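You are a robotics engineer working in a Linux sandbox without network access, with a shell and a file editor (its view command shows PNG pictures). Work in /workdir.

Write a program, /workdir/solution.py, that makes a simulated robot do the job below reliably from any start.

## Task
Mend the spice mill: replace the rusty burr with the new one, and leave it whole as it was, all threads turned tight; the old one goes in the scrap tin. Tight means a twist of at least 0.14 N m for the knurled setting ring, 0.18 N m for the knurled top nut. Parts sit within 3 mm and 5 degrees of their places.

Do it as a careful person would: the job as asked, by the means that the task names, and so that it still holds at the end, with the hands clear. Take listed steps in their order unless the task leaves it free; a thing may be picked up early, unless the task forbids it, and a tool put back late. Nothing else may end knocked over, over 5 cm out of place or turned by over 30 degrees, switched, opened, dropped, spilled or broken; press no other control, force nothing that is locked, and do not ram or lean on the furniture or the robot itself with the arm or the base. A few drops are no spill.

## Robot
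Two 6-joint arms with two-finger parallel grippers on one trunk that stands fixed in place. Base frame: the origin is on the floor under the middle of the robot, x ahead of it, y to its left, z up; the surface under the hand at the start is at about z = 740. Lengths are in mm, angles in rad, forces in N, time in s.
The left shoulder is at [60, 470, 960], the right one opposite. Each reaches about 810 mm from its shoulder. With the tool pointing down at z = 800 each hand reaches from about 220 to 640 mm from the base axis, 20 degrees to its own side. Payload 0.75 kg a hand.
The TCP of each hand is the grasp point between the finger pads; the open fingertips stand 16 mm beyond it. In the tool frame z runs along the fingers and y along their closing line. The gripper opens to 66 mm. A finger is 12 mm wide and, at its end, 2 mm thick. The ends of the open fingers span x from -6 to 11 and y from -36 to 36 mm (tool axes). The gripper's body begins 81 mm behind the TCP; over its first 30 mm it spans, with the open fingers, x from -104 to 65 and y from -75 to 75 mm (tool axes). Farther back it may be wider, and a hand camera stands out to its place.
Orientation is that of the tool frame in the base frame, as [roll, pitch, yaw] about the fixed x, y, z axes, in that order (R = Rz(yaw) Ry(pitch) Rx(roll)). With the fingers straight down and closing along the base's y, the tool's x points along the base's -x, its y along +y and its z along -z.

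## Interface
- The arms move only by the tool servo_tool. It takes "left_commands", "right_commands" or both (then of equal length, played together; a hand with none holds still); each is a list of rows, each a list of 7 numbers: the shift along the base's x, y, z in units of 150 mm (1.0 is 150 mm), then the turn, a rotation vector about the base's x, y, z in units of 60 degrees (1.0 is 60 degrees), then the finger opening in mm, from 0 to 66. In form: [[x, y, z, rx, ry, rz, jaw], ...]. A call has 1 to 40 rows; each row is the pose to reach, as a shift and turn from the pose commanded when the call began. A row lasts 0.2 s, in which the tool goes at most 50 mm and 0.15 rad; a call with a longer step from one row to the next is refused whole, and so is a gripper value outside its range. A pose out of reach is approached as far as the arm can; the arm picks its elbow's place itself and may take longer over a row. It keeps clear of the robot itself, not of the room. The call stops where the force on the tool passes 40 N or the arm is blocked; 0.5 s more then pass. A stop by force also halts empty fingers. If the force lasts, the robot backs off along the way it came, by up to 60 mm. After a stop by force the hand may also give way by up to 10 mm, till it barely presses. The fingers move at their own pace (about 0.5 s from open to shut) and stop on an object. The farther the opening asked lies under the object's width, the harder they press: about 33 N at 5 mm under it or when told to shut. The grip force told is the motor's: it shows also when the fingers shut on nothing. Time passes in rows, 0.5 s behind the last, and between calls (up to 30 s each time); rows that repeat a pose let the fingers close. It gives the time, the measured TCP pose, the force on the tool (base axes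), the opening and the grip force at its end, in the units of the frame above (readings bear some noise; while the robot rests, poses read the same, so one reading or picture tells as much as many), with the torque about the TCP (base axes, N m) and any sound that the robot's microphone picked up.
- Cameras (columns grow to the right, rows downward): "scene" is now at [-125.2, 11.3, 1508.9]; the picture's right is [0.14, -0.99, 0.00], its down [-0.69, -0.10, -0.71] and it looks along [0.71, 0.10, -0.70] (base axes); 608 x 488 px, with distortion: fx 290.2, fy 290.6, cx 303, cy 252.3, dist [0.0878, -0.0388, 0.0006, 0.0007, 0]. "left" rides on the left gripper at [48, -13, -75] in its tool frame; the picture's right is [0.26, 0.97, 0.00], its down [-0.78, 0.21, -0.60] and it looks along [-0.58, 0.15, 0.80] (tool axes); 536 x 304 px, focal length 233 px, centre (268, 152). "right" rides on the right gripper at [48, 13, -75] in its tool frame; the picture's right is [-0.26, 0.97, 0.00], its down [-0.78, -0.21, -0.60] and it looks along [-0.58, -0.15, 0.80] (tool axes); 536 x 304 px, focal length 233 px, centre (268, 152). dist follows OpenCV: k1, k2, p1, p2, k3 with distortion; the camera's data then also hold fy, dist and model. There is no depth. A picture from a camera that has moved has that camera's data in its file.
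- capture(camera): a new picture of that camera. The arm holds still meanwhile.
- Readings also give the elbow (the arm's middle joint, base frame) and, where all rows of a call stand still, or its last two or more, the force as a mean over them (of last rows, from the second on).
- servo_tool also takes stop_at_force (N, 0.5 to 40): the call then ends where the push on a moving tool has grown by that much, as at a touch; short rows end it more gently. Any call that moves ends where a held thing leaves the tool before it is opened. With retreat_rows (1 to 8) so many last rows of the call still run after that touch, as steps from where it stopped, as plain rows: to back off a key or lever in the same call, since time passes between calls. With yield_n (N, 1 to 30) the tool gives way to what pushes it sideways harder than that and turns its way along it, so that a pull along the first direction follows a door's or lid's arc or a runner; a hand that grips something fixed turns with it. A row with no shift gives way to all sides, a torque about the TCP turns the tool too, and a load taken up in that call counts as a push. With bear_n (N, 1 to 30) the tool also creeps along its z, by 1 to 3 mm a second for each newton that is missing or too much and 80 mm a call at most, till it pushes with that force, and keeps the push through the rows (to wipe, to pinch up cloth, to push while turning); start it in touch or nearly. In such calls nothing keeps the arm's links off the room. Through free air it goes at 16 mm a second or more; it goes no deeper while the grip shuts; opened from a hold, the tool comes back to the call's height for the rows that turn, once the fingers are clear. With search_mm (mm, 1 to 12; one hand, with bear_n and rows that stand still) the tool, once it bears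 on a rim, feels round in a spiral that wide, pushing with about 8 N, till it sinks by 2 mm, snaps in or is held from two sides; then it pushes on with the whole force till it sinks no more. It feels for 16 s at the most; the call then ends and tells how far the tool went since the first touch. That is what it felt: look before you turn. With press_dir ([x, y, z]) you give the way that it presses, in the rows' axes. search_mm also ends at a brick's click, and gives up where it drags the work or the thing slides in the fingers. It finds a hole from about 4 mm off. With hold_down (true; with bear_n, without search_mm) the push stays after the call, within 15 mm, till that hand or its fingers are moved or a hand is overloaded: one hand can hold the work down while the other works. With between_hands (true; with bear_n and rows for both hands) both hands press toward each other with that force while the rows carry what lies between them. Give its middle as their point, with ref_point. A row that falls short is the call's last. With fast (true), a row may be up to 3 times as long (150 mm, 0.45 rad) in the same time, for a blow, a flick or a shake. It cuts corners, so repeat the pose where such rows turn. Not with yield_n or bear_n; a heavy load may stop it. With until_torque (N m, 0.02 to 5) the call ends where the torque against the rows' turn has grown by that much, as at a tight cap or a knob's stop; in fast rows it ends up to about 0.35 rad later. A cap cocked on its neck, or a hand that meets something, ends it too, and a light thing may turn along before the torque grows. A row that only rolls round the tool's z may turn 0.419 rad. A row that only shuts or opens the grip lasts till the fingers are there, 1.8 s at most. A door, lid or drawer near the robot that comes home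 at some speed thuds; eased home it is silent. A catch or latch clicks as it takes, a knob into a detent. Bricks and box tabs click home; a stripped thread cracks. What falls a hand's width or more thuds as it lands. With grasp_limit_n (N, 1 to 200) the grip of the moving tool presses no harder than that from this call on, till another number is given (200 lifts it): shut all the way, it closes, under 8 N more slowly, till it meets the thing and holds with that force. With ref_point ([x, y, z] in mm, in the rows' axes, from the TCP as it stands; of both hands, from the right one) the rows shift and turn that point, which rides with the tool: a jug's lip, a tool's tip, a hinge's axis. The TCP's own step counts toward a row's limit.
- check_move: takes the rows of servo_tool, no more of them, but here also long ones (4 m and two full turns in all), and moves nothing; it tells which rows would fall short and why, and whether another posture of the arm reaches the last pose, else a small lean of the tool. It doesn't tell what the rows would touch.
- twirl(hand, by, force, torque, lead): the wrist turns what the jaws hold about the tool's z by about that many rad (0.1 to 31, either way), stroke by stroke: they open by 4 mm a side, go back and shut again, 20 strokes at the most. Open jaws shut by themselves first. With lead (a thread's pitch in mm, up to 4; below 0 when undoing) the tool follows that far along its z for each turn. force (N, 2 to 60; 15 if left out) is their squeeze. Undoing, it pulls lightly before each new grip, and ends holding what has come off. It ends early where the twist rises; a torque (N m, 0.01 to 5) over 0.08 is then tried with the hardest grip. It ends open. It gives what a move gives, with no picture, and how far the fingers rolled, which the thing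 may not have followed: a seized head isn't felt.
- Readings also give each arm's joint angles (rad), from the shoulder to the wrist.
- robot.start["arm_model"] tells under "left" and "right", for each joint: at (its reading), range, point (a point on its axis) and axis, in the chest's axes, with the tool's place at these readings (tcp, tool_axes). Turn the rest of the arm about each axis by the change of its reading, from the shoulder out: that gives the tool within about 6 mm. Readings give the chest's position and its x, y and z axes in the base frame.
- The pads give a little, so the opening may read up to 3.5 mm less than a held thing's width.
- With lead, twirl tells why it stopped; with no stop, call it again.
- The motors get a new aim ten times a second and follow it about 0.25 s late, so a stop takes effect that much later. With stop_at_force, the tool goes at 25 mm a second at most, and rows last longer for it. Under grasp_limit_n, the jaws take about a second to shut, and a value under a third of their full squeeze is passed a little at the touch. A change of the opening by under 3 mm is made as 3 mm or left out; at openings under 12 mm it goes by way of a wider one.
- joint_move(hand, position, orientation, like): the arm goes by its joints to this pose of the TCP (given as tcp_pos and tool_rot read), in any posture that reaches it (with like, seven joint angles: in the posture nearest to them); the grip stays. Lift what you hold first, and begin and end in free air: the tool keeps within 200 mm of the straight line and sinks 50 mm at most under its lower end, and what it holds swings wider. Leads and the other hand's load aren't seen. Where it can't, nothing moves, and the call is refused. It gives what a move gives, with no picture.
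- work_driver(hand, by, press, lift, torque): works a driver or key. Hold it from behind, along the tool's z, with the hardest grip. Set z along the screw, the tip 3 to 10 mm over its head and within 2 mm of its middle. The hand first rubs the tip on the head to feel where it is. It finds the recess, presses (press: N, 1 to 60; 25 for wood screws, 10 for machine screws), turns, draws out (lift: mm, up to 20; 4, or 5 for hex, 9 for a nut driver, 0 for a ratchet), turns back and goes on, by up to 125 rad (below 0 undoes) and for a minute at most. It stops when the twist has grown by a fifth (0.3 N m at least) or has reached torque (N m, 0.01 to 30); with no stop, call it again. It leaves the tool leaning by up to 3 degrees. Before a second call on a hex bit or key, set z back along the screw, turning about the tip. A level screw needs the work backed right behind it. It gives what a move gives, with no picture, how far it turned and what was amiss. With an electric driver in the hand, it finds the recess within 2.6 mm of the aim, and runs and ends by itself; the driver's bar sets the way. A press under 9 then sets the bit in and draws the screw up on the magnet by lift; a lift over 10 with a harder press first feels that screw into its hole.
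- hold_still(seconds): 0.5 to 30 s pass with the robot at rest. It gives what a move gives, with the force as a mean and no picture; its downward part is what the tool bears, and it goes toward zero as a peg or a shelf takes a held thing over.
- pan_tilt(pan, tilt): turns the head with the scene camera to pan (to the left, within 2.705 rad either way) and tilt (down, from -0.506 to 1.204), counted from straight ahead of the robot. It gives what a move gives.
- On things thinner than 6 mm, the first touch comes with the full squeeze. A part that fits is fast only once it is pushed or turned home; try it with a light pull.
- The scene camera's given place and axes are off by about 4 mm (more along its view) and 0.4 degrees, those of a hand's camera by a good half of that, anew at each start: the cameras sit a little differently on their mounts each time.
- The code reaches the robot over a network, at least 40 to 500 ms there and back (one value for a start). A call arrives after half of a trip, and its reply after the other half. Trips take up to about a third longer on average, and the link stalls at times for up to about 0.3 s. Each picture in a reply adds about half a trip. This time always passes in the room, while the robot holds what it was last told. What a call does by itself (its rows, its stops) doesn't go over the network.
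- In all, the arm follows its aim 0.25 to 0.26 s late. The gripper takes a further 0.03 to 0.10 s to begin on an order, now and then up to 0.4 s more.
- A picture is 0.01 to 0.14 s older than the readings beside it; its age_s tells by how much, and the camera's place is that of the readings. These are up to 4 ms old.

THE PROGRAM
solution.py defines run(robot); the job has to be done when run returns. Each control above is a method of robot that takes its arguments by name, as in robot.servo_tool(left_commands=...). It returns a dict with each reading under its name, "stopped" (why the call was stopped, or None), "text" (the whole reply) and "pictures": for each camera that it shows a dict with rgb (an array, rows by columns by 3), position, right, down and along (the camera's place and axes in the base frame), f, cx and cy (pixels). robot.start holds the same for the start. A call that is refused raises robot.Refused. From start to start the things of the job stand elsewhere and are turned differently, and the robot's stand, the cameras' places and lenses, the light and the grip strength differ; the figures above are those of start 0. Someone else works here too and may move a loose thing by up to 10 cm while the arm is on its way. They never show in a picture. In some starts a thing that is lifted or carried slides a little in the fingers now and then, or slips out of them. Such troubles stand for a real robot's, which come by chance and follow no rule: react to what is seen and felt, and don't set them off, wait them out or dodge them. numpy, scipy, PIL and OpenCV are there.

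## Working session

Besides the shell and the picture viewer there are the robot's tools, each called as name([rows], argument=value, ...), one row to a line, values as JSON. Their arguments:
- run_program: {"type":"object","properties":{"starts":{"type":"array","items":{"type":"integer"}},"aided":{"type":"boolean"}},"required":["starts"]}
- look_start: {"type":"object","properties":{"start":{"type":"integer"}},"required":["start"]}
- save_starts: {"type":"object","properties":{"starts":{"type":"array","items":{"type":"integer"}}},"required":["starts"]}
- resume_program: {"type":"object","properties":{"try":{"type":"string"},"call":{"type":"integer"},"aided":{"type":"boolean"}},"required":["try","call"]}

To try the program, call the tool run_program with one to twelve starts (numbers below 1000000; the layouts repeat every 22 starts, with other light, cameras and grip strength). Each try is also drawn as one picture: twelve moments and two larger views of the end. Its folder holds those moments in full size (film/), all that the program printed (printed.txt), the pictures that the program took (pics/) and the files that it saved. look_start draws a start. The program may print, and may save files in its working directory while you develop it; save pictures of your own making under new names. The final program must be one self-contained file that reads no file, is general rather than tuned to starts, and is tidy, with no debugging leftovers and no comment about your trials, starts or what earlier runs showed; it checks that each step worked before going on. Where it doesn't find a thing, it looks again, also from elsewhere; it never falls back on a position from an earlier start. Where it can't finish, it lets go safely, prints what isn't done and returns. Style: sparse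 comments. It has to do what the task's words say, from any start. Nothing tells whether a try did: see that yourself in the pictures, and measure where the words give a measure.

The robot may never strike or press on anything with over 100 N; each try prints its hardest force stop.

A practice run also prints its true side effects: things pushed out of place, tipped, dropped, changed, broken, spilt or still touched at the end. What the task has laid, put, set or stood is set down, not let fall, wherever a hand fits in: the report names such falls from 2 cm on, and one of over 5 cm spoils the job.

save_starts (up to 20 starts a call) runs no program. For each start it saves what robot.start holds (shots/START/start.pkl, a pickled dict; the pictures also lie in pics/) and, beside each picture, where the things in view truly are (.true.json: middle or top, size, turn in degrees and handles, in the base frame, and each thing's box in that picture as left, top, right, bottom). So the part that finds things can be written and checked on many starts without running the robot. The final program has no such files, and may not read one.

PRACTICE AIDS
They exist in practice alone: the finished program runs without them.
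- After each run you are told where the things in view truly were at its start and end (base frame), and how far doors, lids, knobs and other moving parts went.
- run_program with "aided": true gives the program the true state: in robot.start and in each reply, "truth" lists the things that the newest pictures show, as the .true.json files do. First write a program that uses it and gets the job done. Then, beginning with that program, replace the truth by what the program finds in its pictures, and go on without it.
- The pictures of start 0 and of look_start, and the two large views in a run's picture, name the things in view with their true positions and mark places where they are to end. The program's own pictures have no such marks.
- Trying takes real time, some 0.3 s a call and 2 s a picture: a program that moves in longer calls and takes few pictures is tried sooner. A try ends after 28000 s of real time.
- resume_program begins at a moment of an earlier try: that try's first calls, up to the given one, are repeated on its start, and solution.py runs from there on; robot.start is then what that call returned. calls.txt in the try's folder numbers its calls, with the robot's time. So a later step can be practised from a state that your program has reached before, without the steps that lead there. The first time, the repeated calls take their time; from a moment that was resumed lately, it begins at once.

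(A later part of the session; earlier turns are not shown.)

```bash
cd /workdir/src; cat job.py
```

```text
from bench import *

STROKE, TIGHT, ATTEMPTS = 2.7, 0.27, 8
PINCH, BACK_OFF = np.array([4, 0, 11]), pose((0, 0, -55))


class Job(Bench):
    def __init__(self, robot):
        super().__init__(robot)
        self.done, self.lost, self.doubts = set(), [], Counter()

    def steps(self):
        """Each step, as a method with its arguments, and what it is for."""
        return {(self.overview,): 'find the mill and the tin',
                (self.find_spare,): 'find the new burr',
                (self.measure_mill,): 'measure the mill',
                **{(self.take_off, part): f'take off the {part.name}' for part in (*ON_TOP[::-1], OLD_BURR)},
                (self.scrap,): 'put the rusty burr in the scrap tin',
                (self.fetch,): 'fetch the new burr',
                **{(self.put_on, part): f'fit the {part.name}' for part in (NEW_BURR, HOPPER)},
                (self.align_hopper,): 'set the hopper straight',
                **{(self.put_on, part): f'fit the {part.name}' for part in ON_TOP[1:]},
                (self.align_crank,): 'set the crank straight'}

    def overview(self):
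        self.scene_search(MILL)
        self.scene_search(TIN)

    def find_spare(self):
        arm = self.right
        arm.forget()
        self.places.pop(self.as_it_lies(NEW_BURR), None)
        self.scene_search(TRAY)
        self.locate(arm, TRAY, ROUND_VIEWS, swing=0.15)
        self.note(NEW_BURR, self.places[TRAY])
        self.locate(arm, NEW_BURR, CLOSE_VIEWS)
        self.touch(arm, self.places[NEW_BURR][:3, 3], OPEN)

    def measure_mill(self):
        arm = self.use(self.left)
        arm.forget()
        self.locate(arm, MILL, ROUND_VIEWS, swing=1.1)
        self.places[HANDOVER] = next(self.free_spots(OLD_BURR, self.link.arms))
        self.touch(arm, self.on_mill(MILL.height)[:3, 3], 0)
        self.locate(arm, MILL, CLOSE_VIEWS, drift=3)
        self.read_lettering()

    def touch(self, arm, point, jaw):
        """Touches a surface of known height with the fingertips, to learn how far they are from the camera."""
        tip = np.array([4, 0, FINGERTIP])
        above = arm.stance(point + (0, 0, 14), 0, 0, tip)
        arm.travel(above, point[2] + 50, jaw)
        arm.settle(above, tip, across=1.5, along=4)
        if not arm.lower(arm.raised(above, -12), 18) or abs(apply(arm.tool, tip)[2] - point[2]) > 11:
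            raise Trouble('the fingertips did not touch where they should')
        arm.learn_height(tip, point[2])
        arm.go(arm.raised(above, 35), 80, OPEN)

    # Gripping and letting go

    def rolls_for(self, arm, part, *places):
        """The wrist's rolls for gripping a part at the first place and holding it at the others, best first."""
        if not part.period:
            return [STROKE * bool(part.pitch), 1.4, 0, -1.4, -STROKE]
        rolls = [[wrap(yaw_of(T) + flip - arm.bearing(T[:3, 3])) for T in places] for flip in (0, np.pi)]
        return [first for first, *_ in sorted(rolls, key=lambda some: np.abs(some).max())]

    def gripping(self, arm, part, place, roll, lean=None):
        pads = (1 if part.pitch else 2.5, 0, 10)
        return arm.stance(apply(place, (0, 0, part.grip - 10)), part.lean if lean is None else lean, roll, pads)

    def holding(self, arm, place, roll=None):
        """The stance that holds the part upright at the place, turned like it unless it is round or a roll is given."""
        mouth, held = (0, 0, arm.held.bore), arm.tool @ arm.grip
        if roll is None:
            turn = yaw_of(place) - arm.bearing(place[:3, 3]) - yaw_of(held) + arm.bearing(held[:3, 3])
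            roll = wrap(arm.q[5] + turn * bool(arm.held.period))
        return arm.stance(apply(place, mouth), arm.lean, roll, apply(arm.grip, mouth))

    def shut_on(self, arm, part, place, goal):
        """Grips the part, trying higher if the fingers meet something wider and lower if they miss it."""
        arm.go(goal, 30)
        for _ in range(3):
            arm.settle(goal, (0, 0, 10))
            if norm(gap(arm.tool, arm.forward(goal))[:3]) > 7:
                raise Trouble(f'the fingers did not get round the {part.name}')
            if part not in self.mounted and part.grip < FINGERTIP + 5:  # a low part is taken with the tips on the table
                touched = arm.lower(arm.raised(goal, -3), 11)
                floor = apply(arm.tool, (4, 0, FINGERTIP))[2] - place[2, 3]
                if not touched or floor > 7:
                    raise Trouble(f'the fingertips did not meet the table at the {part.name}')
                place = moved(place, dz=floor)
            arm.relax(jaw=0)
            excess = arm.reading('opening') - part.width
            if abs(excess) < 3:
                return arm.hold(part, place, arm.lean_of(goal))
            arm.relax(part.width + SLACK)
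            goal = arm.raised(goal, 3 * np.sign(excess))
        raise Trouble(f'the fingers missed the {part.name}')

    def grasp(self, arm, part, place, roll, lean=None):
        goal = self.gripping(arm, part, place, roll, lean)
        self.approach(arm, arm.raised(goal, 6), part, part.width + SLACK)
        self.shut_on(arm, part, place, goal)

    def handy(self, arm, part, lean):
        """The roll with which the arm can take the part as it stands, or None."""
        for roll in self.rolls_for(arm, part, self.places[part], self.places[MILL]) if part in self.places else ():
            with suppress(Trouble):
                goal = self.gripping(arm, part, self.places[part], roll, lean)
                if arm.lean_of(goal) < 2.5 * lean + 0.03 and self.has_room([arm.forward(goal)], part):
                    return roll

    def pick(self, arm, part, lean):
        for _ in range(5):
            if self.handy(arm, part, lean) is None:
                self.shift(self.as_it_lies(part), arm)
                continue
            roll = self.handy(arm, part, lean)
            self.locate(self.use(arm), part, ((0.1, roll, 200), (0.1, roll, 45)), drift=8, swing=0.08)
            roll = self.handy(arm, part, lean)
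            if roll is not None:
                self.grasp(arm, part, self.places[part], roll, lean)
                return arm.rise()
        raise Trouble(f'the {part.name} lies badly')

    def set_down(self, arm, place):
        part = arm.held
        arm.travel(self.holding(arm, moved(place, dz=22)))
        self.check_grip(arm, arm.look())
        if not arm.lower(self.holding(arm, moved(place, dz=-2)), 16) or abs(self.height(arm) + TABLE - place[2, 3]) > 10:
            raise Trouble(f'the {part.name} did not come to rest where it should')
        self.note(part, arm.tool @ arm.grip)
        arm.let_go()
        self.locate(arm, part, ((arm.lean, arm.q[5], 45),), drift=3, swing=0.05)

    def lay_aside(self, arm):
        part, T = arm.held, arm.tool @ arm.grip
        arms = [arm]
        if part in (OLD_BURR, NEW_BURR):
            self.places.pop(HANDOVER, None)
            arms = self.link.arms
        spots = self.free_spots(part, arms, yaw_of(T) - arm.bearing(T[:3, 3]))
        self.set_down(arm, next(spot for spot in spots if self.has_room([arm.forward(self.holding(arm, spot))], margin=20)))

    # Parts that lie badly

    def pinches(self, arm, thing, point, yaws):
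        """The ways to pinch at the point with a level closing line, as yaw, pitch and the tool's pose."""
        for yaw, pitch in product(yaws, np.linspace(-0.9, 0.9, 19)):
            tool = upright(*point, yaw) @ pose(R=rot((0, pitch, 0)) @ DOWN) @ pose(-PINCH)
            way = [tool] + [moved(tool @ BACK_OFF, dz=dz) for dz in (0, 50, 100, 150)]
            if self.has_room(way, thing) and all(arm.reach(T) is not None for T in way[:2]):
                yield yaw, pitch, tool

    def plan_shift(self, arm, thing, arms):
        """The tool's poses for taking the part and for putting it down in the open, tipped toward upright if it can be."""
        place, plans = self.places[thing], []
        turns = np.arange(0, 6, np.pi if 0 < thing.tipped < np.pi else np.pi / 6)
        takes = list(self.pinches(arm, thing, apply(place, thing.waist), yaw_of(place) + turns))
        for spot in islice(self.free_spots(thing, arms, room_wanted=120), 4 * bool(takes)):
            puts = list(self.pinches(arm, thing, apply(spot, (0, 0, 12)), yaw_of(spot) + np.array([0.5, -0.5]) * np.pi))
            for (yaw, first, take), (_, last, put), member in product(takes, puts, thing.family):
                tipped = abs(wrap(np.copysign(thing.tipped, np.cos(yaw - yaw_of(place))) + last - first))
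                miss = abs(tipped - member.tipped)
                if miss < (0.15 if member.tipped else 0.55):
                    plans.append((5 * member.tipped + 3 * miss + abs(first) + abs(last) - len(puts) / 20, take, put))
        if not plans:
            raise Trouble(f'the hand cannot get at the {thing.name}')
        return min(plans, key=lambda plan: plan[0])[1:]

    def shift(self, thing, taker):
        """Moves a part to where the taker can get at it, and turns it toward upright."""
        waist = apply(self.places[thing], thing.waist)
        arm = min(self.link.arms, key=lambda arm: arm.distance(waist) + 120 * (arm is not taker))
        self.rest(*self.link.arms)
        take, put = self.plan_shift(arm, thing, [arm, taker])
        arm.travel(arm.reach(take @ BACK_OFF), jaw=thing.width + SLACK + 4)
        self.glance(arm, thing, arm.look(), drift=5)
        take = moved(take, *(apply(self.places[thing], thing.waist) - waist))
        goal = arm.inverse(take, arm.q)
        arm.go(goal, 40)
        arm.settle(goal, PINCH)
        arm.relax(jaw=0)
        if arm.reading('opening') > 12:
            arm.hold(thing, self.places[thing], None)
        else:
            arm.relax(thing.width + SLACK)
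        arm.go(arm.inverse(take @ BACK_OFF, arm.q), 80)
        if arm.held:
            goal = arm.raised(arm.reach(put), 32)
            arm.travel(goal)
            arm.lower(goal, 50)
            self.note(thing, arm.tool @ pose(PINCH))
            arm.let_go()
            arm.go(arm.inverse(arm.tool @ BACK_OFF, arm.q), 80)
        self.hand_search(arm, thing)

    # Taking the mill apart

    def on_mill(self, height):
        return moved(self.places[MILL], dz=height)

    def height(self, arm):
        return (arm.tool @ arm.grip)[2, 3] - TABLE

    def grasp_on_mill(self, part, roll):
        self.grasp(self.left, part, self.places[MILL] @ self.mounted[part], roll)

    def regrip(self, part, roll):
        """Lets go, rolls back clear of the mill, sees whether that has slid, and grips again."""
        arm = self.left
        arm.let_go()
        arm.go(arm.raised(arm.q, 12), 60)
        arm.roll(roll)
        self.glance(arm, MILL, arm.look())
        place = self.places[MILL] @ self.mounted[part]
        self.shut_on(arm, part, place, self.gripping(arm, part, place, roll))

    def wound(self, part, angle):
        """Records that the part was turned on its thread by this angle; tells whether it is at the top."""
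        top = part.seat + part.thread
        height = np.clip(self.mounted[part][2, 3] + part.pitch * angle / 2 / np.pi, part.seat, top)
        self.mounted[part] = upright(0, 0, height)
        return height == top

    def comes_loose(self):
        """Pulls lightly at the held part, and lets up if it stays."""
        arm = self.left
        z = arm.tool[2, 3]
        for pull in 7, 11:
            arm.go(arm.raised(arm.q, z + pull - arm.tool[2, 3]), 20)
            if arm.tool[2, 3] > z + 4:
                return True
            if arm.reading('ft_force')[2] < -6:
                break
        arm.relax()
        return False

    def unscrew(self, part):
        self.grasp_on_mill(part, -STROKE)
        for _ in range(16):
            self.left.roll(STROKE)
            if self.wound(part, 2 * STROKE) and self.comes_loose():
                return
            self.regrip(part, -STROKE)
        raise Trouble(f'the {part.name} does not come loose')

    def lift_off(self):
        arm = self.left
        arm.go(self.holding(arm, self.on_mill(TIP - arm.held.bore + 10), arm.q[5]), 70)
        del self.mounted[arm.held]
        arm.rise()

    def take_off(self, lowest):
        """Takes the part off the mill, after whatever is above it."""
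        for part in [part for part in reversed(self.mounted) if part.seat >= lowest.seat]:
            self.done.discard((self.put_on, part))
            self.inspect()
            if part.pitch:
                self.unscrew(part)
            else:
                self.grasp_on_mill(part, self.rolls_for(self.left, part, self.places[MILL] @ self.mounted[part])[0])
            self.lift_off()
            self.lay_aside(self.left)

    # The burrs

    def is_scrapped(self):
        return self.lies_in(self.places[self.as_it_lies(OLD_BURR)], TIN, 10)

    def scrap(self):
        arm = self.right
        self.scene_search(TIN)
        self.locate(arm, TIN, ((FAR_LEAN, 0, 190), (FAR_LEAN, 0, 90)), drift=10, swing=0.15)
        if not self.is_scrapped():
            self.pick(arm, OLD_BURR, arm.lean_of(self.gripping(arm, OLD_BURR, self.places[TIN], 0, FAR_LEAN)))
            self.set_down(arm, moved(self.places[TIN], dz=FLOOR))
            self.locate(arm, TIN, ((FAR_LEAN, 0, 90),), drift=4, swing=0.05)
        if not self.is_scrapped():
            raise Trouble('the rusty burr is not in the tin')

    def fetch(self):
        if self.handy(self.left, NEW_BURR, NEW_BURR.lean) is None or self.lies_in(self.places[NEW_BURR], TRAY):
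            self.locate(self.use(self.right), TRAY, ((0.25, 0, 170),), drift=6, swing=0.05)
            self.pick(self.right, NEW_BURR, FAR_LEAN)
            self.lay_aside(self.right)
        self.inspect()

    # Putting the mill together

    def over_spindle(self, height):
        return self.holding(self.left, self.on_mill(height), STROKE if self.left.held.pitch else None)

    def line_up(self, part):
        """Brings the held part's bore just over the spindle's tip."""
        arm, entry = self.left, TIP - part.bore
        arm.travel(self.over_spindle(entry + 30))
        pic = arm.look()
        if not self.check_grip(arm, pic):
            raise Trouble(f'the {part.name} has slid in the fingers')
        if not self.glance(arm, MILL, pic, drift=2, swing=0.004):
            self.locate(arm, MILL, CLOSE_VIEWS, drift=3)
            arm.travel(self.over_spindle(entry + 30))
        arm.go(self.over_spindle(entry + 6), 60)
        arm.settle(self.over_spindle(entry + 6), apply(arm.grip, (0, 0, part.bore)), across=0.8, along=2.5)

    def feel(self):
        """Lets the arm feel for the hole; tells whether the part sank."""
        arm, before = self.left, self.height(self.left)
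        arm.send([arm.aim] * 3, bear_n=6, search_mm=4, press_dir=[0, 0, -1])
        return self.height(arm) < before - 1.5

    def slide_down(self, part):
        """Lowers the part past the spindle's steps, till it is pressed lightly on its seat or its thread."""
        arm, rest = self.left, part.seat + part.thread
        self.mounted[part] = upright(0, 0, rest)
        past = [step - part.bore - 7 for step in (TIP, SHOULDER, FLATS) if step - part.bore - 7 > rest]
        for height in past + [rest - 3, rest - 6, rest - 9, rest - 9]:
            if height < self.height(arm) and arm.meets(self.over_spindle(height), 20 if height > 100 else 40):
                if self.height(arm) < rest + 2:
                    return
                if not self.feel():
                    break
        if abs(self.height(arm) - rest) > 4.5:
            raise Trouble(f'the {part.name} does not go down the spindle')
        arm.lower(arm.raised(arm.q, -4), 8)

    def catch_thread(self, part):
        arm = self.left
        for _ in range(2):
            arm.roll(-STROKE, 0.3)
            if not self.comes_loose():
                return self.wound(part, -2 * STROKE)
            arm.roll(STROKE)
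            arm.lower(self.over_spindle(part.seat + part.thread), 8)
            self.feel()
            arm.lower(arm.raised(arm.q, -4), 8)
        raise Trouble(f'the {part.name} does not catch its thread')

    def tighten(self, part, friction):
        """Turns on in small steps till the twist is well over what is asked, but not so far that the mill spins."""
        arm, twists = self.left, np.zeros(1)
        while len(twists) < 12 and twists[-2:].mean() < TIGHT and sum(twists > 0.11) < 5:
            arm.roll(arm.aim[5] - 0.11)
            twists = np.r_[twists, arm.reading('torque')[2] - friction]
        return np.sort(twists)[-2:].mean() > part.torque + 0.03

    def screw_down(self, part):
        arm, free, stopped, tight = self.left, [], False, False
        for _ in range(24):
            if arm.q[5] < -1.5:
                self.regrip(part, STROKE)
            before = arm.q[5]
            if stopped:
                stopped, tight = False, self.tighten(part, np.clip(np.mean(free or [0.07]), 0.04, 0.1))
            elif arm.roll(-STROKE, 0.3, until_torque=0.1):
                free.append(float(arm.reading('torque')[2]))
            else:
                stopped = True
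            self.wound(part, arm.q[5] - before)
            if tight and self.mounted[part][2, 3] > part.seat + 2.5:
                raise Trouble(f'the {part.name} jams on its thread')
            if tight:
                self.mounted[part] = upright(0, 0, part.seat)
                return
        raise Trouble(f'the {part.name} does not get tight')

    def redo(self, step, fault):
        """Has a step done again, though not over and over."""
        self.doubts[step] += 1
        if self.doubts[step] < 4:
            self.done.discard(step)
            raise Trouble(fault)
        print(f'Left as it is: {fault}.')

    def put_on(self, part):
        arm = self.left
        self.take_off(part)
        self.pick(arm, part, part.lean)
        self.line_up(part)
        self.slide_down(part)
        if part.pitch:
            self.catch_thread(part)
            self.screw_down(part)
        arm.let_go()
        pics = self.inspect()
        if part in (HOPPER, RING, NUT):
            likeness, T = self.measure(part, pics, (part.seat, part.seat + 7), (0.5, 0.5, 4, 0.02, 0.02, 0.05))
            if likeness < 0.3 or T[2, 3] > part.seat + 5.5:
                self.redo((self.put_on, part), f'the {part.name} does not seem to be seated')
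        if part is RING and abs(yaw_of(self.mounted[HOPPER])) > 0.07:
            self.redo((self.align_hopper,), 'the hopper seems to be turned')

    def align_hopper(self):
        arm = self.left
        self.take_off(RING)
        for _ in range(4):
            self.inspect()
            if abs(yaw_of(self.mounted[HOPPER])) < 0.04:
                return
            self.grasp_on_mill(HOPPER, self.rolls_for(arm, HOPPER, self.places[MILL] @ self.mounted[HOPPER])[0])
            arm.go(arm.q - np.r_[[0] * 5, yaw_of(inv(self.places[MILL]) @ arm.tool @ arm.grip)])
            arm.let_go()

    def align_crank(self):
        """The nut drags the crank round by its play: eases the nut, sets the crank right and tightens the nut again."""
        arm, aim = self.left, 0.0
        for tries_left in 2, 1, 0:
            self.inspect()
            turn = yaw_of(self.mounted[CRANK])
            if self.clamped and abs(turn) < 0.06:
                return
            if not tries_left:
                return self.redo((self.align_crank,), 'the crank seems to be askew')
            aim = np.clip(aim - 0.3 * turn, -0.07, 0.07)
            self.grasp_on_mill(NUT, 0)
            self.wound(NUT, 1.4)
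            arm.roll(1.4)
            arm.let_go()
            knob = self.on_mill(CRANK.seat) @ upright(0, 0, 0, aim) @ pose((-80, 0, 24))
            goal = arm.stance(knob[:3, 3], 0, self.rolls_for(arm, CRANK, knob)[0], (2.5, 0, 10))
            arm.travel(goal, jaw=56)
            arm.settle(goal, (0, 0, 10))
            arm.relax(jaw=0)
            arm.relax(jaw=56)
            self.grasp_on_mill(NUT, STROKE)
            self.screw_down(NUT)
            arm.let_go()

    # When a step fails

    def find(self, arm, part):
        """Looks for a part that fell: on the spindle if it fell near it, else on the table."""
        thing = self.as_it_lies(part)
        if arm is self.left and apart(self.places[thing], self.places[MILL]) < 60:
            pics = [self.view(arm, MILL, self.places[MILL], *view) for view in CLOSE_VIEWS]
            heights = [h for h in (FLATS - part.bore, SHOULDER - part.bore) if h > part.seat + part.thread]
            likeness, T = self.measure(part, pics, heights + [part.seat + part.thread], (0.5, 0.5, 4, 0.05, 0.05, 0.1))
            if likeness > 0.4:
                self.mounted[part] = upright(0, 0, T[2, 3], yaw_of(T))
                return
        self.hand_search(arm, thing)

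    def free_hand(self, arm):
        """Sets down what the hand holds, or leaves it on the mill, and goes up."""
        part = arm.held
        if part and (arm.has_dropped() or arm.lean is None):
            if not arm.has_dropped():
                arm.lower(arm.q, 250)
            self.mounted.pop(part, None)
            self.note(part, arm.tool @ arm.grip)
            self.lost.append((arm, part.family[0]))
        elif part and (part not in self.mounted or self.comes_loose()):
            if part in self.mounted:
                self.lift_off()
            self.lay_aside(arm)
        arm.let_go()
        arm.rise()

    def recover(self):
        for arm in self.link.arms:
            self.free_hand(arm)
        while self.lost:
            self.find(*self.lost[-1])
            self.lost.pop()

    def attempt(self, step, name, after_failure):
        try:
            if after_failure:
                self.recover()
            step[0](*step[1:])
        except Exception as trouble:
            print(f'Trying to {name}: {trouble}.')
            return False
        self.done.add(step)
        return True

    def withdraw(self):
        for arm in self.link.arms:
            with suppress(Exception):
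                self.free_hand(arm)
            with suppress(Exception):
                if arm.held and not arm.has_dropped():
                    arm.lower(arm.q, 250)
                arm.let_go()
                self.rest(arm)

    def work(self):
        steps, failures, worked = self.steps(), Counter(), True
        while (left := [step for step in steps if step not in self.done]) and failures[left[0]] < ATTEMPTS:
            worked = self.attempt(left[0], steps[left[0]], not worked)
            failures[left[0]] += not worked
        self.withdraw()
        print('Not done: ' + '; '.join(steps[step] for step in left) + '.' if left else 'The mill is mended.')


def run(robot):
    Job(robot).work()
```

```bash
cd /workdir/src; cat build.py devtail.py sub.py lg.sh _mv.py vf.py vp.py; ls /workdir/runs | tail -20; ls /workdir/runs/038_start30
```

```text
import re,sys
ORDER=['geometry','vision','things','arm','bench','job']
def source():
    out=[]
    for name in ORDER:
        t=open(f'/workdir/src/{name}.py').read()
        if name!='geometry':
            t=re.sub(r'^from \w+ import \*\n','',t,count=1)
        out.append(t.strip('\n'))
    text=out[0]
    for t in out[1:]: text+='\n\n\n'+t
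    return text+'\n'
if __name__=='__main__':
    text=source()
    if len(sys.argv)>1:
        text+='\n\n'+open('/workdir/src/devtail.py').read()
        for a in sys.argv[2:]: text+='\n'+a+'\n'
    open('/workdir/solution.py','w').write(text)
    compile(text,'solution.py','exec'); print(len(text.split('\n')),'lines')
# ---------------- dev tail ----------------
import pickle, time, io, traceback, os, sys
np.set_printoptions(precision=2, suppress=True, linewidth=200)
RESUME = None
LOUD = ('PRINT', 'FOUND', 'ERROR')
_print = print
STOP = None
THINGS = {t.name: t for t in list(globals().values()) if isinstance(t, Thing)}
def nm(t): return t.name + '*' * t.family.index(t)
TRUE = {'mill': 'spice mill body', 'tray': 'spare part tray', 'scrap tin': 'scrap tin', 'rusty burr': 'rusty burr', 'new burr': 'new burr',
        'hopper': 'mill hopper', 'setting ring': 'knurled setting ring', 'crank': 'mill crank', 'top nut': 'knurled top nut'}
class D:
    n = 0; truth = {}; fits = []; log = None; job = None; t0 = time.time(); depth = 0
def say(*a):
    line = ' '.join(map(str, ('#%d %.0fs' % (D.n, D.job.link.last['time'] if D.job else 0), *a)))
    print(line, file=D.out, flush=True); print('  *', line, file=D.log)
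    if any(k in line for k in LOUD): _print(line[:200])
def tr(thing):
    t = D.truth.get(TRUE.get(thing.name))
    if not t: return ''
    n, t = t
    c = t.get('centre') or t.get('top')
    return 'TRUE#%d %s foot %s yaw %s tilt %s' % (n, c[:2], t.get('foot_top_z', [0])[0], t['yaw'], t.get('tilt'))
def fmt(T): return '[%.1f %.1f %.1f] yaw %.1f tilt %.1f' % (*T[:3, 3], np.degrees(yaw_of(T)), np.degrees(tilt_of(T)))
CLASSES = {c.__name__: c for c in list(globals().values()) if isinstance(c, type) and c.__module__ == Thing.__module__}
class P(pickle.Pickler):
    def persistent_id(s, o):
        if isinstance(o, Thing): return ('thing', o.name, o.family.index(o))
        if isinstance(o, type) and o.__name__ in CLASSES and CLASSES[o.__name__] is o: return ('class', o.__name__)
        if o is getattr(D, 'robot', D): return ('robot', '')
class U(pickle.Unpickler):
    def persistent_load(s, k): return {'thing': k[0] == 'thing' and THINGS[k[1]].family[k[2]], 'class': CLASSES.get(k[1]), 'robot': getattr(D, 'robot', None)}[k[0]]
def snap(tag):
    last = D.job.link.last
    D.job.link.last = {k: v for k, v in last.items() if k != 'pictures'}
    for a in D.job.link.arms: getattr(a, 'reply', {}).pop('pictures', None)
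    done, D.job.done = D.job.done, [i for i, s in enumerate(D.job.steps()) if s in D.job.done]
    with open('snap_%04d_%s.pkl' % (D.n, tag), 'wb') as f: P(f).dump((D.n, D.job))
    D.job.done = done
    D.job.link.last = last
def wrap_method(cls, name, after=None, before=None):
    if not hasattr(cls, name): return
    inner = getattr(cls, name)
    def outer(self, *a, **k):
        if before: before(self, *a, **k)
        r = inner(self, *a, **k)
        if after: after(self, r, *a, **k)
        return r
    setattr(cls, name, outer)
def after_call(self, r, name, **kw):
    D.n += 1
    for t in r.get('truth', []) if name == 'capture' else []: D.truth[t['name']] = (D.n, t)
    L = self.last
    rows = kw.get('left_commands') or kw.get('right_commands') or []
    side = 'right' if 'right_commands' in kw or kw.get('hand') == 'right' or kw.get('camera') == 'right' else 'left'
    arm = [a for a in self.arms if a.side == side]
    opts = {k: v for k, v in kw.items() if 'commands' not in k and k not in ('position', 'orientation', 'like')}
    extra = [l for l in r['text'].split('\n') if l and name != 'capture' and not any(l.startswith(k) for k in ('time', 'left_', 'right_', 'chest', 'head pan', 'left joints allow', 'right joints allow'))]
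    if arm:
        a = arm[0]
        print(D.n, '%.1f' % L['time'], name[:5], side[0], len(rows), opts or '', 'p', a.tool[:3, 3].round(1), 'j6 %.2f' % a.q[5], 'F', a.reading('ft_force'), 'Tz', a.reading('torque')[2], 'o', a.reading('opening'), *extra, file=D.log, flush=True)
    for l in extra:
        if any(k in l.lower() for k in ('sound', 'left the tool', 'thud', 'crack', 'blocked', 'force on', 'reach')): say('>', l[:200])
wrap_method(Link, 'call', after_call)
def after_look(self, pic): pic.n = D.n
wrap_method(Arm, 'look', after_look)
_refine = refine
def after_scene(self, r, thing): say('scene', thing.name, fmt(self.places[thing]), tr(thing))
wrap_method(Bench, 'scene_search', after_scene)
wrap_method(Bench, 'hand_search', lambda self, r, arm, thing: say('hand search', nm(self.as_it_lies(thing)), fmt(self.places[self.as_it_lies(thing)]), tr(thing)))
def yaws():
    y = lambda k: D.truth.get(TRUE[k], (0, {'yaw': np.nan}))[1]['yaw']
    return 'rel ' + ' '.join('%s %.0f' % (k[-5:], (y(k) - y('mill') + 180) % 360 - 180) for k in ('hopper', 'setting ring', 'crank', 'top nut') if THINGS[k] in D.job.mounted)
wrap_method(Bench, 'locate', lambda self, r, arm, thing, *a, **k: say('located', thing.name, fmt(self.places[thing]), tr(thing), yaws() if thing is MILL else ''))
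_best = best_fit
def best_fit(pic, model, T, spread, radius, swing, others=(), *a, **k):
    t0 = time.process_time(); fit = _best(pic, model, T, spread, radius, swing, others, *a, **k)
    D.fits.append((D.n, pic.camera, None if not fit else (fit.pose, fit.likeness), [(s.bands, s.boxes, at) for s, at in model], [(s.bands, s.boxes, at) for s, at in others]))
    print('    fit', 'r %.0f swing %.2f cpu %.1f' % (radius, swing, time.process_time() - t0), fit and ('like %.2f score %.2f' % (fit.likeness, fit.score), fmt(pic.camera @ fit.pose)), file=D.log, flush=True)
    D.fit = fit
    return fit
def after_sight(self, r, survey, thing, pic):
    if survey.arm.held and r: say('held sight', thing.name, 'like %.2f' % D.fit.likeness, fmt(survey.place))
    if not r: say('NOT sighted', thing.name, D.fit and 'like %.2f' % D.fit.likeness)
    print('    sight', r, 'misfit %.1f' % survey.misfit, file=D.log)
wrap_method(Bench, 'sight', after_sight)
def before_grip(self, arm, pic, *a, **k):
    D.grip = arm.grip.copy(); tones, pic.tones = pic.tones, None
    self.pic = pic; snap('grip'); del self.pic; pic.tones = tones
wrap_method(Bench, 'check_grip', lambda self, r, arm, *a, **k: say('grip', arm.held and arm.held.name, 'shift', arm.grip[:3, 3] - D.grip[:3, 3], 'turn', np.degrees(gap(D.grip, arm.grip)[3:]), 'now', fmt(arm.tool @ arm.grip), arm.held and tr(arm.held)), before_grip)
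wrap_method(Bench, 'measure', lambda self, r, part, *a, **k: say('measure', part.name, 'like %.2f' % r[0], fmt(r[1]), tr(part)))
wrap_method(Job, 'set_down', None, lambda self, arm, place: say('spot', arm.held.name, fmt(place)))
wrap_method(Bench, 'inspect', lambda self, r: say('inspected', fmt(self.places[MILL]), ' '.join('%s %.1f' % (p.name, np.degrees(yaw_of(T))) for p, T in self.mounted.items() if p.period), 'match %.2f' % D.match, tr(MILL), yaws()))
class CV:
    def __getattr__(s, k): return getattr(_cv2, k)
    def minMaxLoc(s, m): r = _cv2.minMaxLoc(m); D.match = r[1]; return r
_cv2, cv2 = cv2, CV()
wrap_method(Bench, 'recognise', lambda self, r, arm, thing, place: say('recognise', r, nm(self.as_it_lies(thing)), tr(thing)))
wrap_method(Job, 'plan_shift', lambda self, r, arm, thing, arms: say('FOUND shift', arm.side, nm(thing), 'take', r[0][:3, 3].round(), r[0][:3, 2], 'put', r[1][:3, 3].round(), r[1][:3, 2]))
wrap_method(Job, 'shut_on', lambda self, r, arm, part, place, goal: print('    shut miss', gap(arm.tool, arm.forward(goal))[:3], file=D.log))
wrap_method(Job, 'slide_down', lambda self, r, part: say('slid down', part.name, 'height error %.1f' % (self.height(self.left) - part.seat - part.thread), 'F', self.left.reading('ft_force')))
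wrap_method(Job, 'feel', lambda self, r: say('feel', r, 'height %.1f' % self.height(self.left)), lambda self: say('blocked at %.1f' % self.height(self.left)))
wrap_method(Job, 'screw_down', lambda self, r, part: say('screwed', part.name, 'left %.1f' % (self.mounted[part][2, 3] - part.seat)))
wrap_method(Job, 'find', lambda self, r, arm, part: say('FOUND', part.name, 'on mill' if part in self.mounted else 'on table', tr(part)), None)
def print(*a, **k):
    if k or not D.job: return _print(*a, **k)
    say('PRINT', *a)
    if sys.exc_info()[0]: traceback.print_exc(file=D.log)
    if len(D.job.link.last) and 'Trying' in a[0]: snap('fail%02d' % D.step)
wrap_method(Job, 'tighten', lambda self, r, part, *a: say('tighten', part.name, r, a))
wrap_method(Job, 'comes_loose', lambda self, r, *a: say('loose', r))
def before_learn(self, tip, z): D.e = self.errors.copy(); say('touch', self.side, 'error %.1f' % (apply(self.tool, tip)[2] - z), 'F', self.reading('ft_force'), 'lag %.1f' % (self.tool[2, 3] - self.forward(self.aim - SAG * self.load(self.q))[2, 3]))
wrap_method(Arm, 'learn_height', lambda self, r, tip, z: say('   mount', self.errors[12:15], 'was', D.e[12:15]), before_learn)
D.moves = []
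def before_send(self, aims, *a, **k): D.before = (self.q.copy(), self.aim.copy(), SAG)
def after_send(self, r, aims, jaw=None, **k):
    D.moves.append(dict(n=D.n, side=self.side, q0=D.before[0], aim0=D.before[1], sag=D.before[2], aims=np.array(aims), q=self.q.copy(), load=self.load(self.q), by=sys._getframe(2).f_code.co_name,
                        free=sys._getframe(2).f_locals.get('free'), qr=self.reading('joint angles')[JOINTS] * self.signs, read=self.read, t=self.link.last['time'], text=self.reply['text'], held=self.held and self.held.name, opts=k, F=self.reading('ft_force'), jaw=jaw))
wrap_method(Arm, 'send', after_send, before_send)
_attempt = Job.attempt
def attempt(self, step, name, after_failure):
    D.step = i = list(self.steps()).index(step)
    if STOP is not None and i >= STOP: raise SystemExit
    if D.refail: after_failure, D.refail = True, False
    if not after_failure: snap('step%02d' % i)
    say('== step', i, name, 'wall %.0f' % (time.time() - D.t0))
    return _attempt(self, step, name, after_failure)
Job.attempt = attempt
def run(robot):
    D.robot, D.log, D.out, D.refail = robot, open('log.txt', 'w'), open('out.txt', 'w'), False
    try:
        if RESUME:
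            D.n, D.job = U(open(RESUME, 'rb')).load(); D.step = int(RESUME[-6:-4]); D.refail = 'fail' in RESUME
            D.job.done = {s for i, s in enumerate(D.job.steps()) if i in D.job.done}
        else:
            D.job = Job(robot)
        D.job.work()
    except SystemExit:
        pass
    except Exception:
        traceback.print_exc(file=D.out); say('ERROR', traceback.format_exc().strip().split('\n')[-1])
    say('end, wall %.0f' % (time.time() - D.t0))
    pickle.dump(D.fits, open('fits.pkl', 'wb')); pickle.dump(D.moves, open('moves.pkl', 'wb'))
def sub(f,a,b,n=1):
    f='/workdir/src/'+f
    t=open(f).read(); assert t.count(a)>=1,(f,a)
    assert n==0 or t.count(a)==1,('ambiguous',f,a)
    open(f,'w').write(t.replace(a,b))
#!/bin/bash
# lg.sh run from to
awk -v a=$2 -v b=$3 '/^[0-9]+ /{n=$1} n>=a && n<=b' /workdir/runs/$1*/log.txt | grep -v -E '^    (fit|sight)|captu' | sed -E "s/servo //; s/  */ /g; s/\[ /[/g; s/; the commanded pose is now the measured one//; s/stopped in row ([0-9]+) \((left|right) hand\)/STOP\1/; s/the (left|right) tool went since the first touch/went/; s/\{'bear_n[^}]*\}/SEARCH/; s/\{'until_torque[^}]*\}/UT/; s/joint . 0 \{'hand': '[a-z]*'\}/anchor/; s/ tilt 0.0//; s/stops so far[^N]*N//; s/it sank and bears again, or is held from two sides/sank/" | grep -v -E "^ (File|~|step\[|self\.|return|arm\.|raise|r = |if )|Traceback|\^\^|run_path" | cut -c1-${4:-190}
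import pickle,sys,glob,numpy as np
np.set_printoptions(precision=1,suppress=True,linewidth=200,sign='+')
run=glob.glob('/workdir/runs/%s*'%sys.argv[1])[0]; lo,hi=map(int,sys.argv[2:4])
for m in pickle.load(open(run+'/moves.pkl','rb')):
    if lo<=m['n']<=hi:
        print(m['n'],'%-8s'%m['by'][:8],'dq',(m['q']-m['q0'])[:5]*1e3,'aim-q',(m['aims'][-1]-m['q'])[:5]*1e3,'sag',(m['sag']*m['load'])[1:3]*1e3,'F',m['F'],'q',np.round(m['q'][1:3],2))
import sys,os
from devkit import *
def load_pic(run,n):
    calls=[int(l.split()[0]) for l in open(run+'/calls.txt') if 'capture' in l]
    files=sorted(glob.glob(run+'/pics/*.png'),key=lambda f:int(os.path.basename(f).split('_')[0]))
    f=files[calls.index(n)-len(calls)]
    d=json.load(open(f[:-4]+'.json')); d['rgb']=cv2.imread(f)[...,::-1].copy()
    return Picture(d)
def shp(b,x):
    s=Shape(); s.bands,s.boxes=b,x; return s
if __name__=='__main__':
    run=glob.glob('/workdir/runs/%s*'%sys.argv[1])[0]; lo,hi=int(sys.argv[2]),int(sys.argv[3]); half=int(sys.argv[4]) if len(sys.argv)>4 else 100
    ims=[]
    for n,cam,fit,model,others in pickle.load(open(run+'/fits.pkl','rb')):
        if not lo<=n<=hi: continue
        pic=load_pic(run,n); model=[(shp(b,x),at) for b,x,at in model]; others=[(shp(b,x),at) for b,x,at in others]
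        if fit:
            uv=outline(pic,model,fit[0],others)[1]
            ims.append(label(crop(pic,[uv],uv.mean(0) if len(uv) else pic.centre,half,max(1,int(round(200/half))),flip=False),'%d %.2f'%(n,fit[1])))
        else: ims.append(label(crop(pic,[],pic.centre,half,max(1,int(round(200/half))),flip=False),'%d none'%n))
    grid(ims,min(4,len(ims)))
from vf import *
run=glob.glob('/workdir/runs/%s*'%sys.argv[1])[0]
ims=[]
for n in map(int,sys.argv[2:]):
    p=load_pic(run,n)
    ims.append(label(np.ascontiguousarray(show(p.rgb,S=2)[::-1,::-1][:, 200:880] if p.size[0]==536 else show(p.rgb,S=2)[300:908,270:950]),str(n)))
grid(ims,min(3,len(ims)))
035_start36
035_start37
035_start39
035_start40
035_start41
035_start42
036_start42
037_start42
038_start30
038_start31
038_start32
038_start33
038_start34
038_start35
038_start36
038_start37
038_start39
038_start40
038_start41
038_start43
calls.txt
film
film.png
fits.pkl
log.txt
moves.pkl
out.txt
pics
printed.txt
snap_0000_step00.pkl
snap_0006_step01.pkl
snap_0039_step02.pkl
snap_0075_step03.pkl
snap_0185_fail03.pkl
snap_0219_fail03.pkl
snap_0252_fail03.pkl
snap_0283_fail03.pkl
snap_0314_fail03.pkl
snap_0345_fail03.pkl
snap_0376_fail03.pkl
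snap_0407_fail03.pkl
solution.py
```

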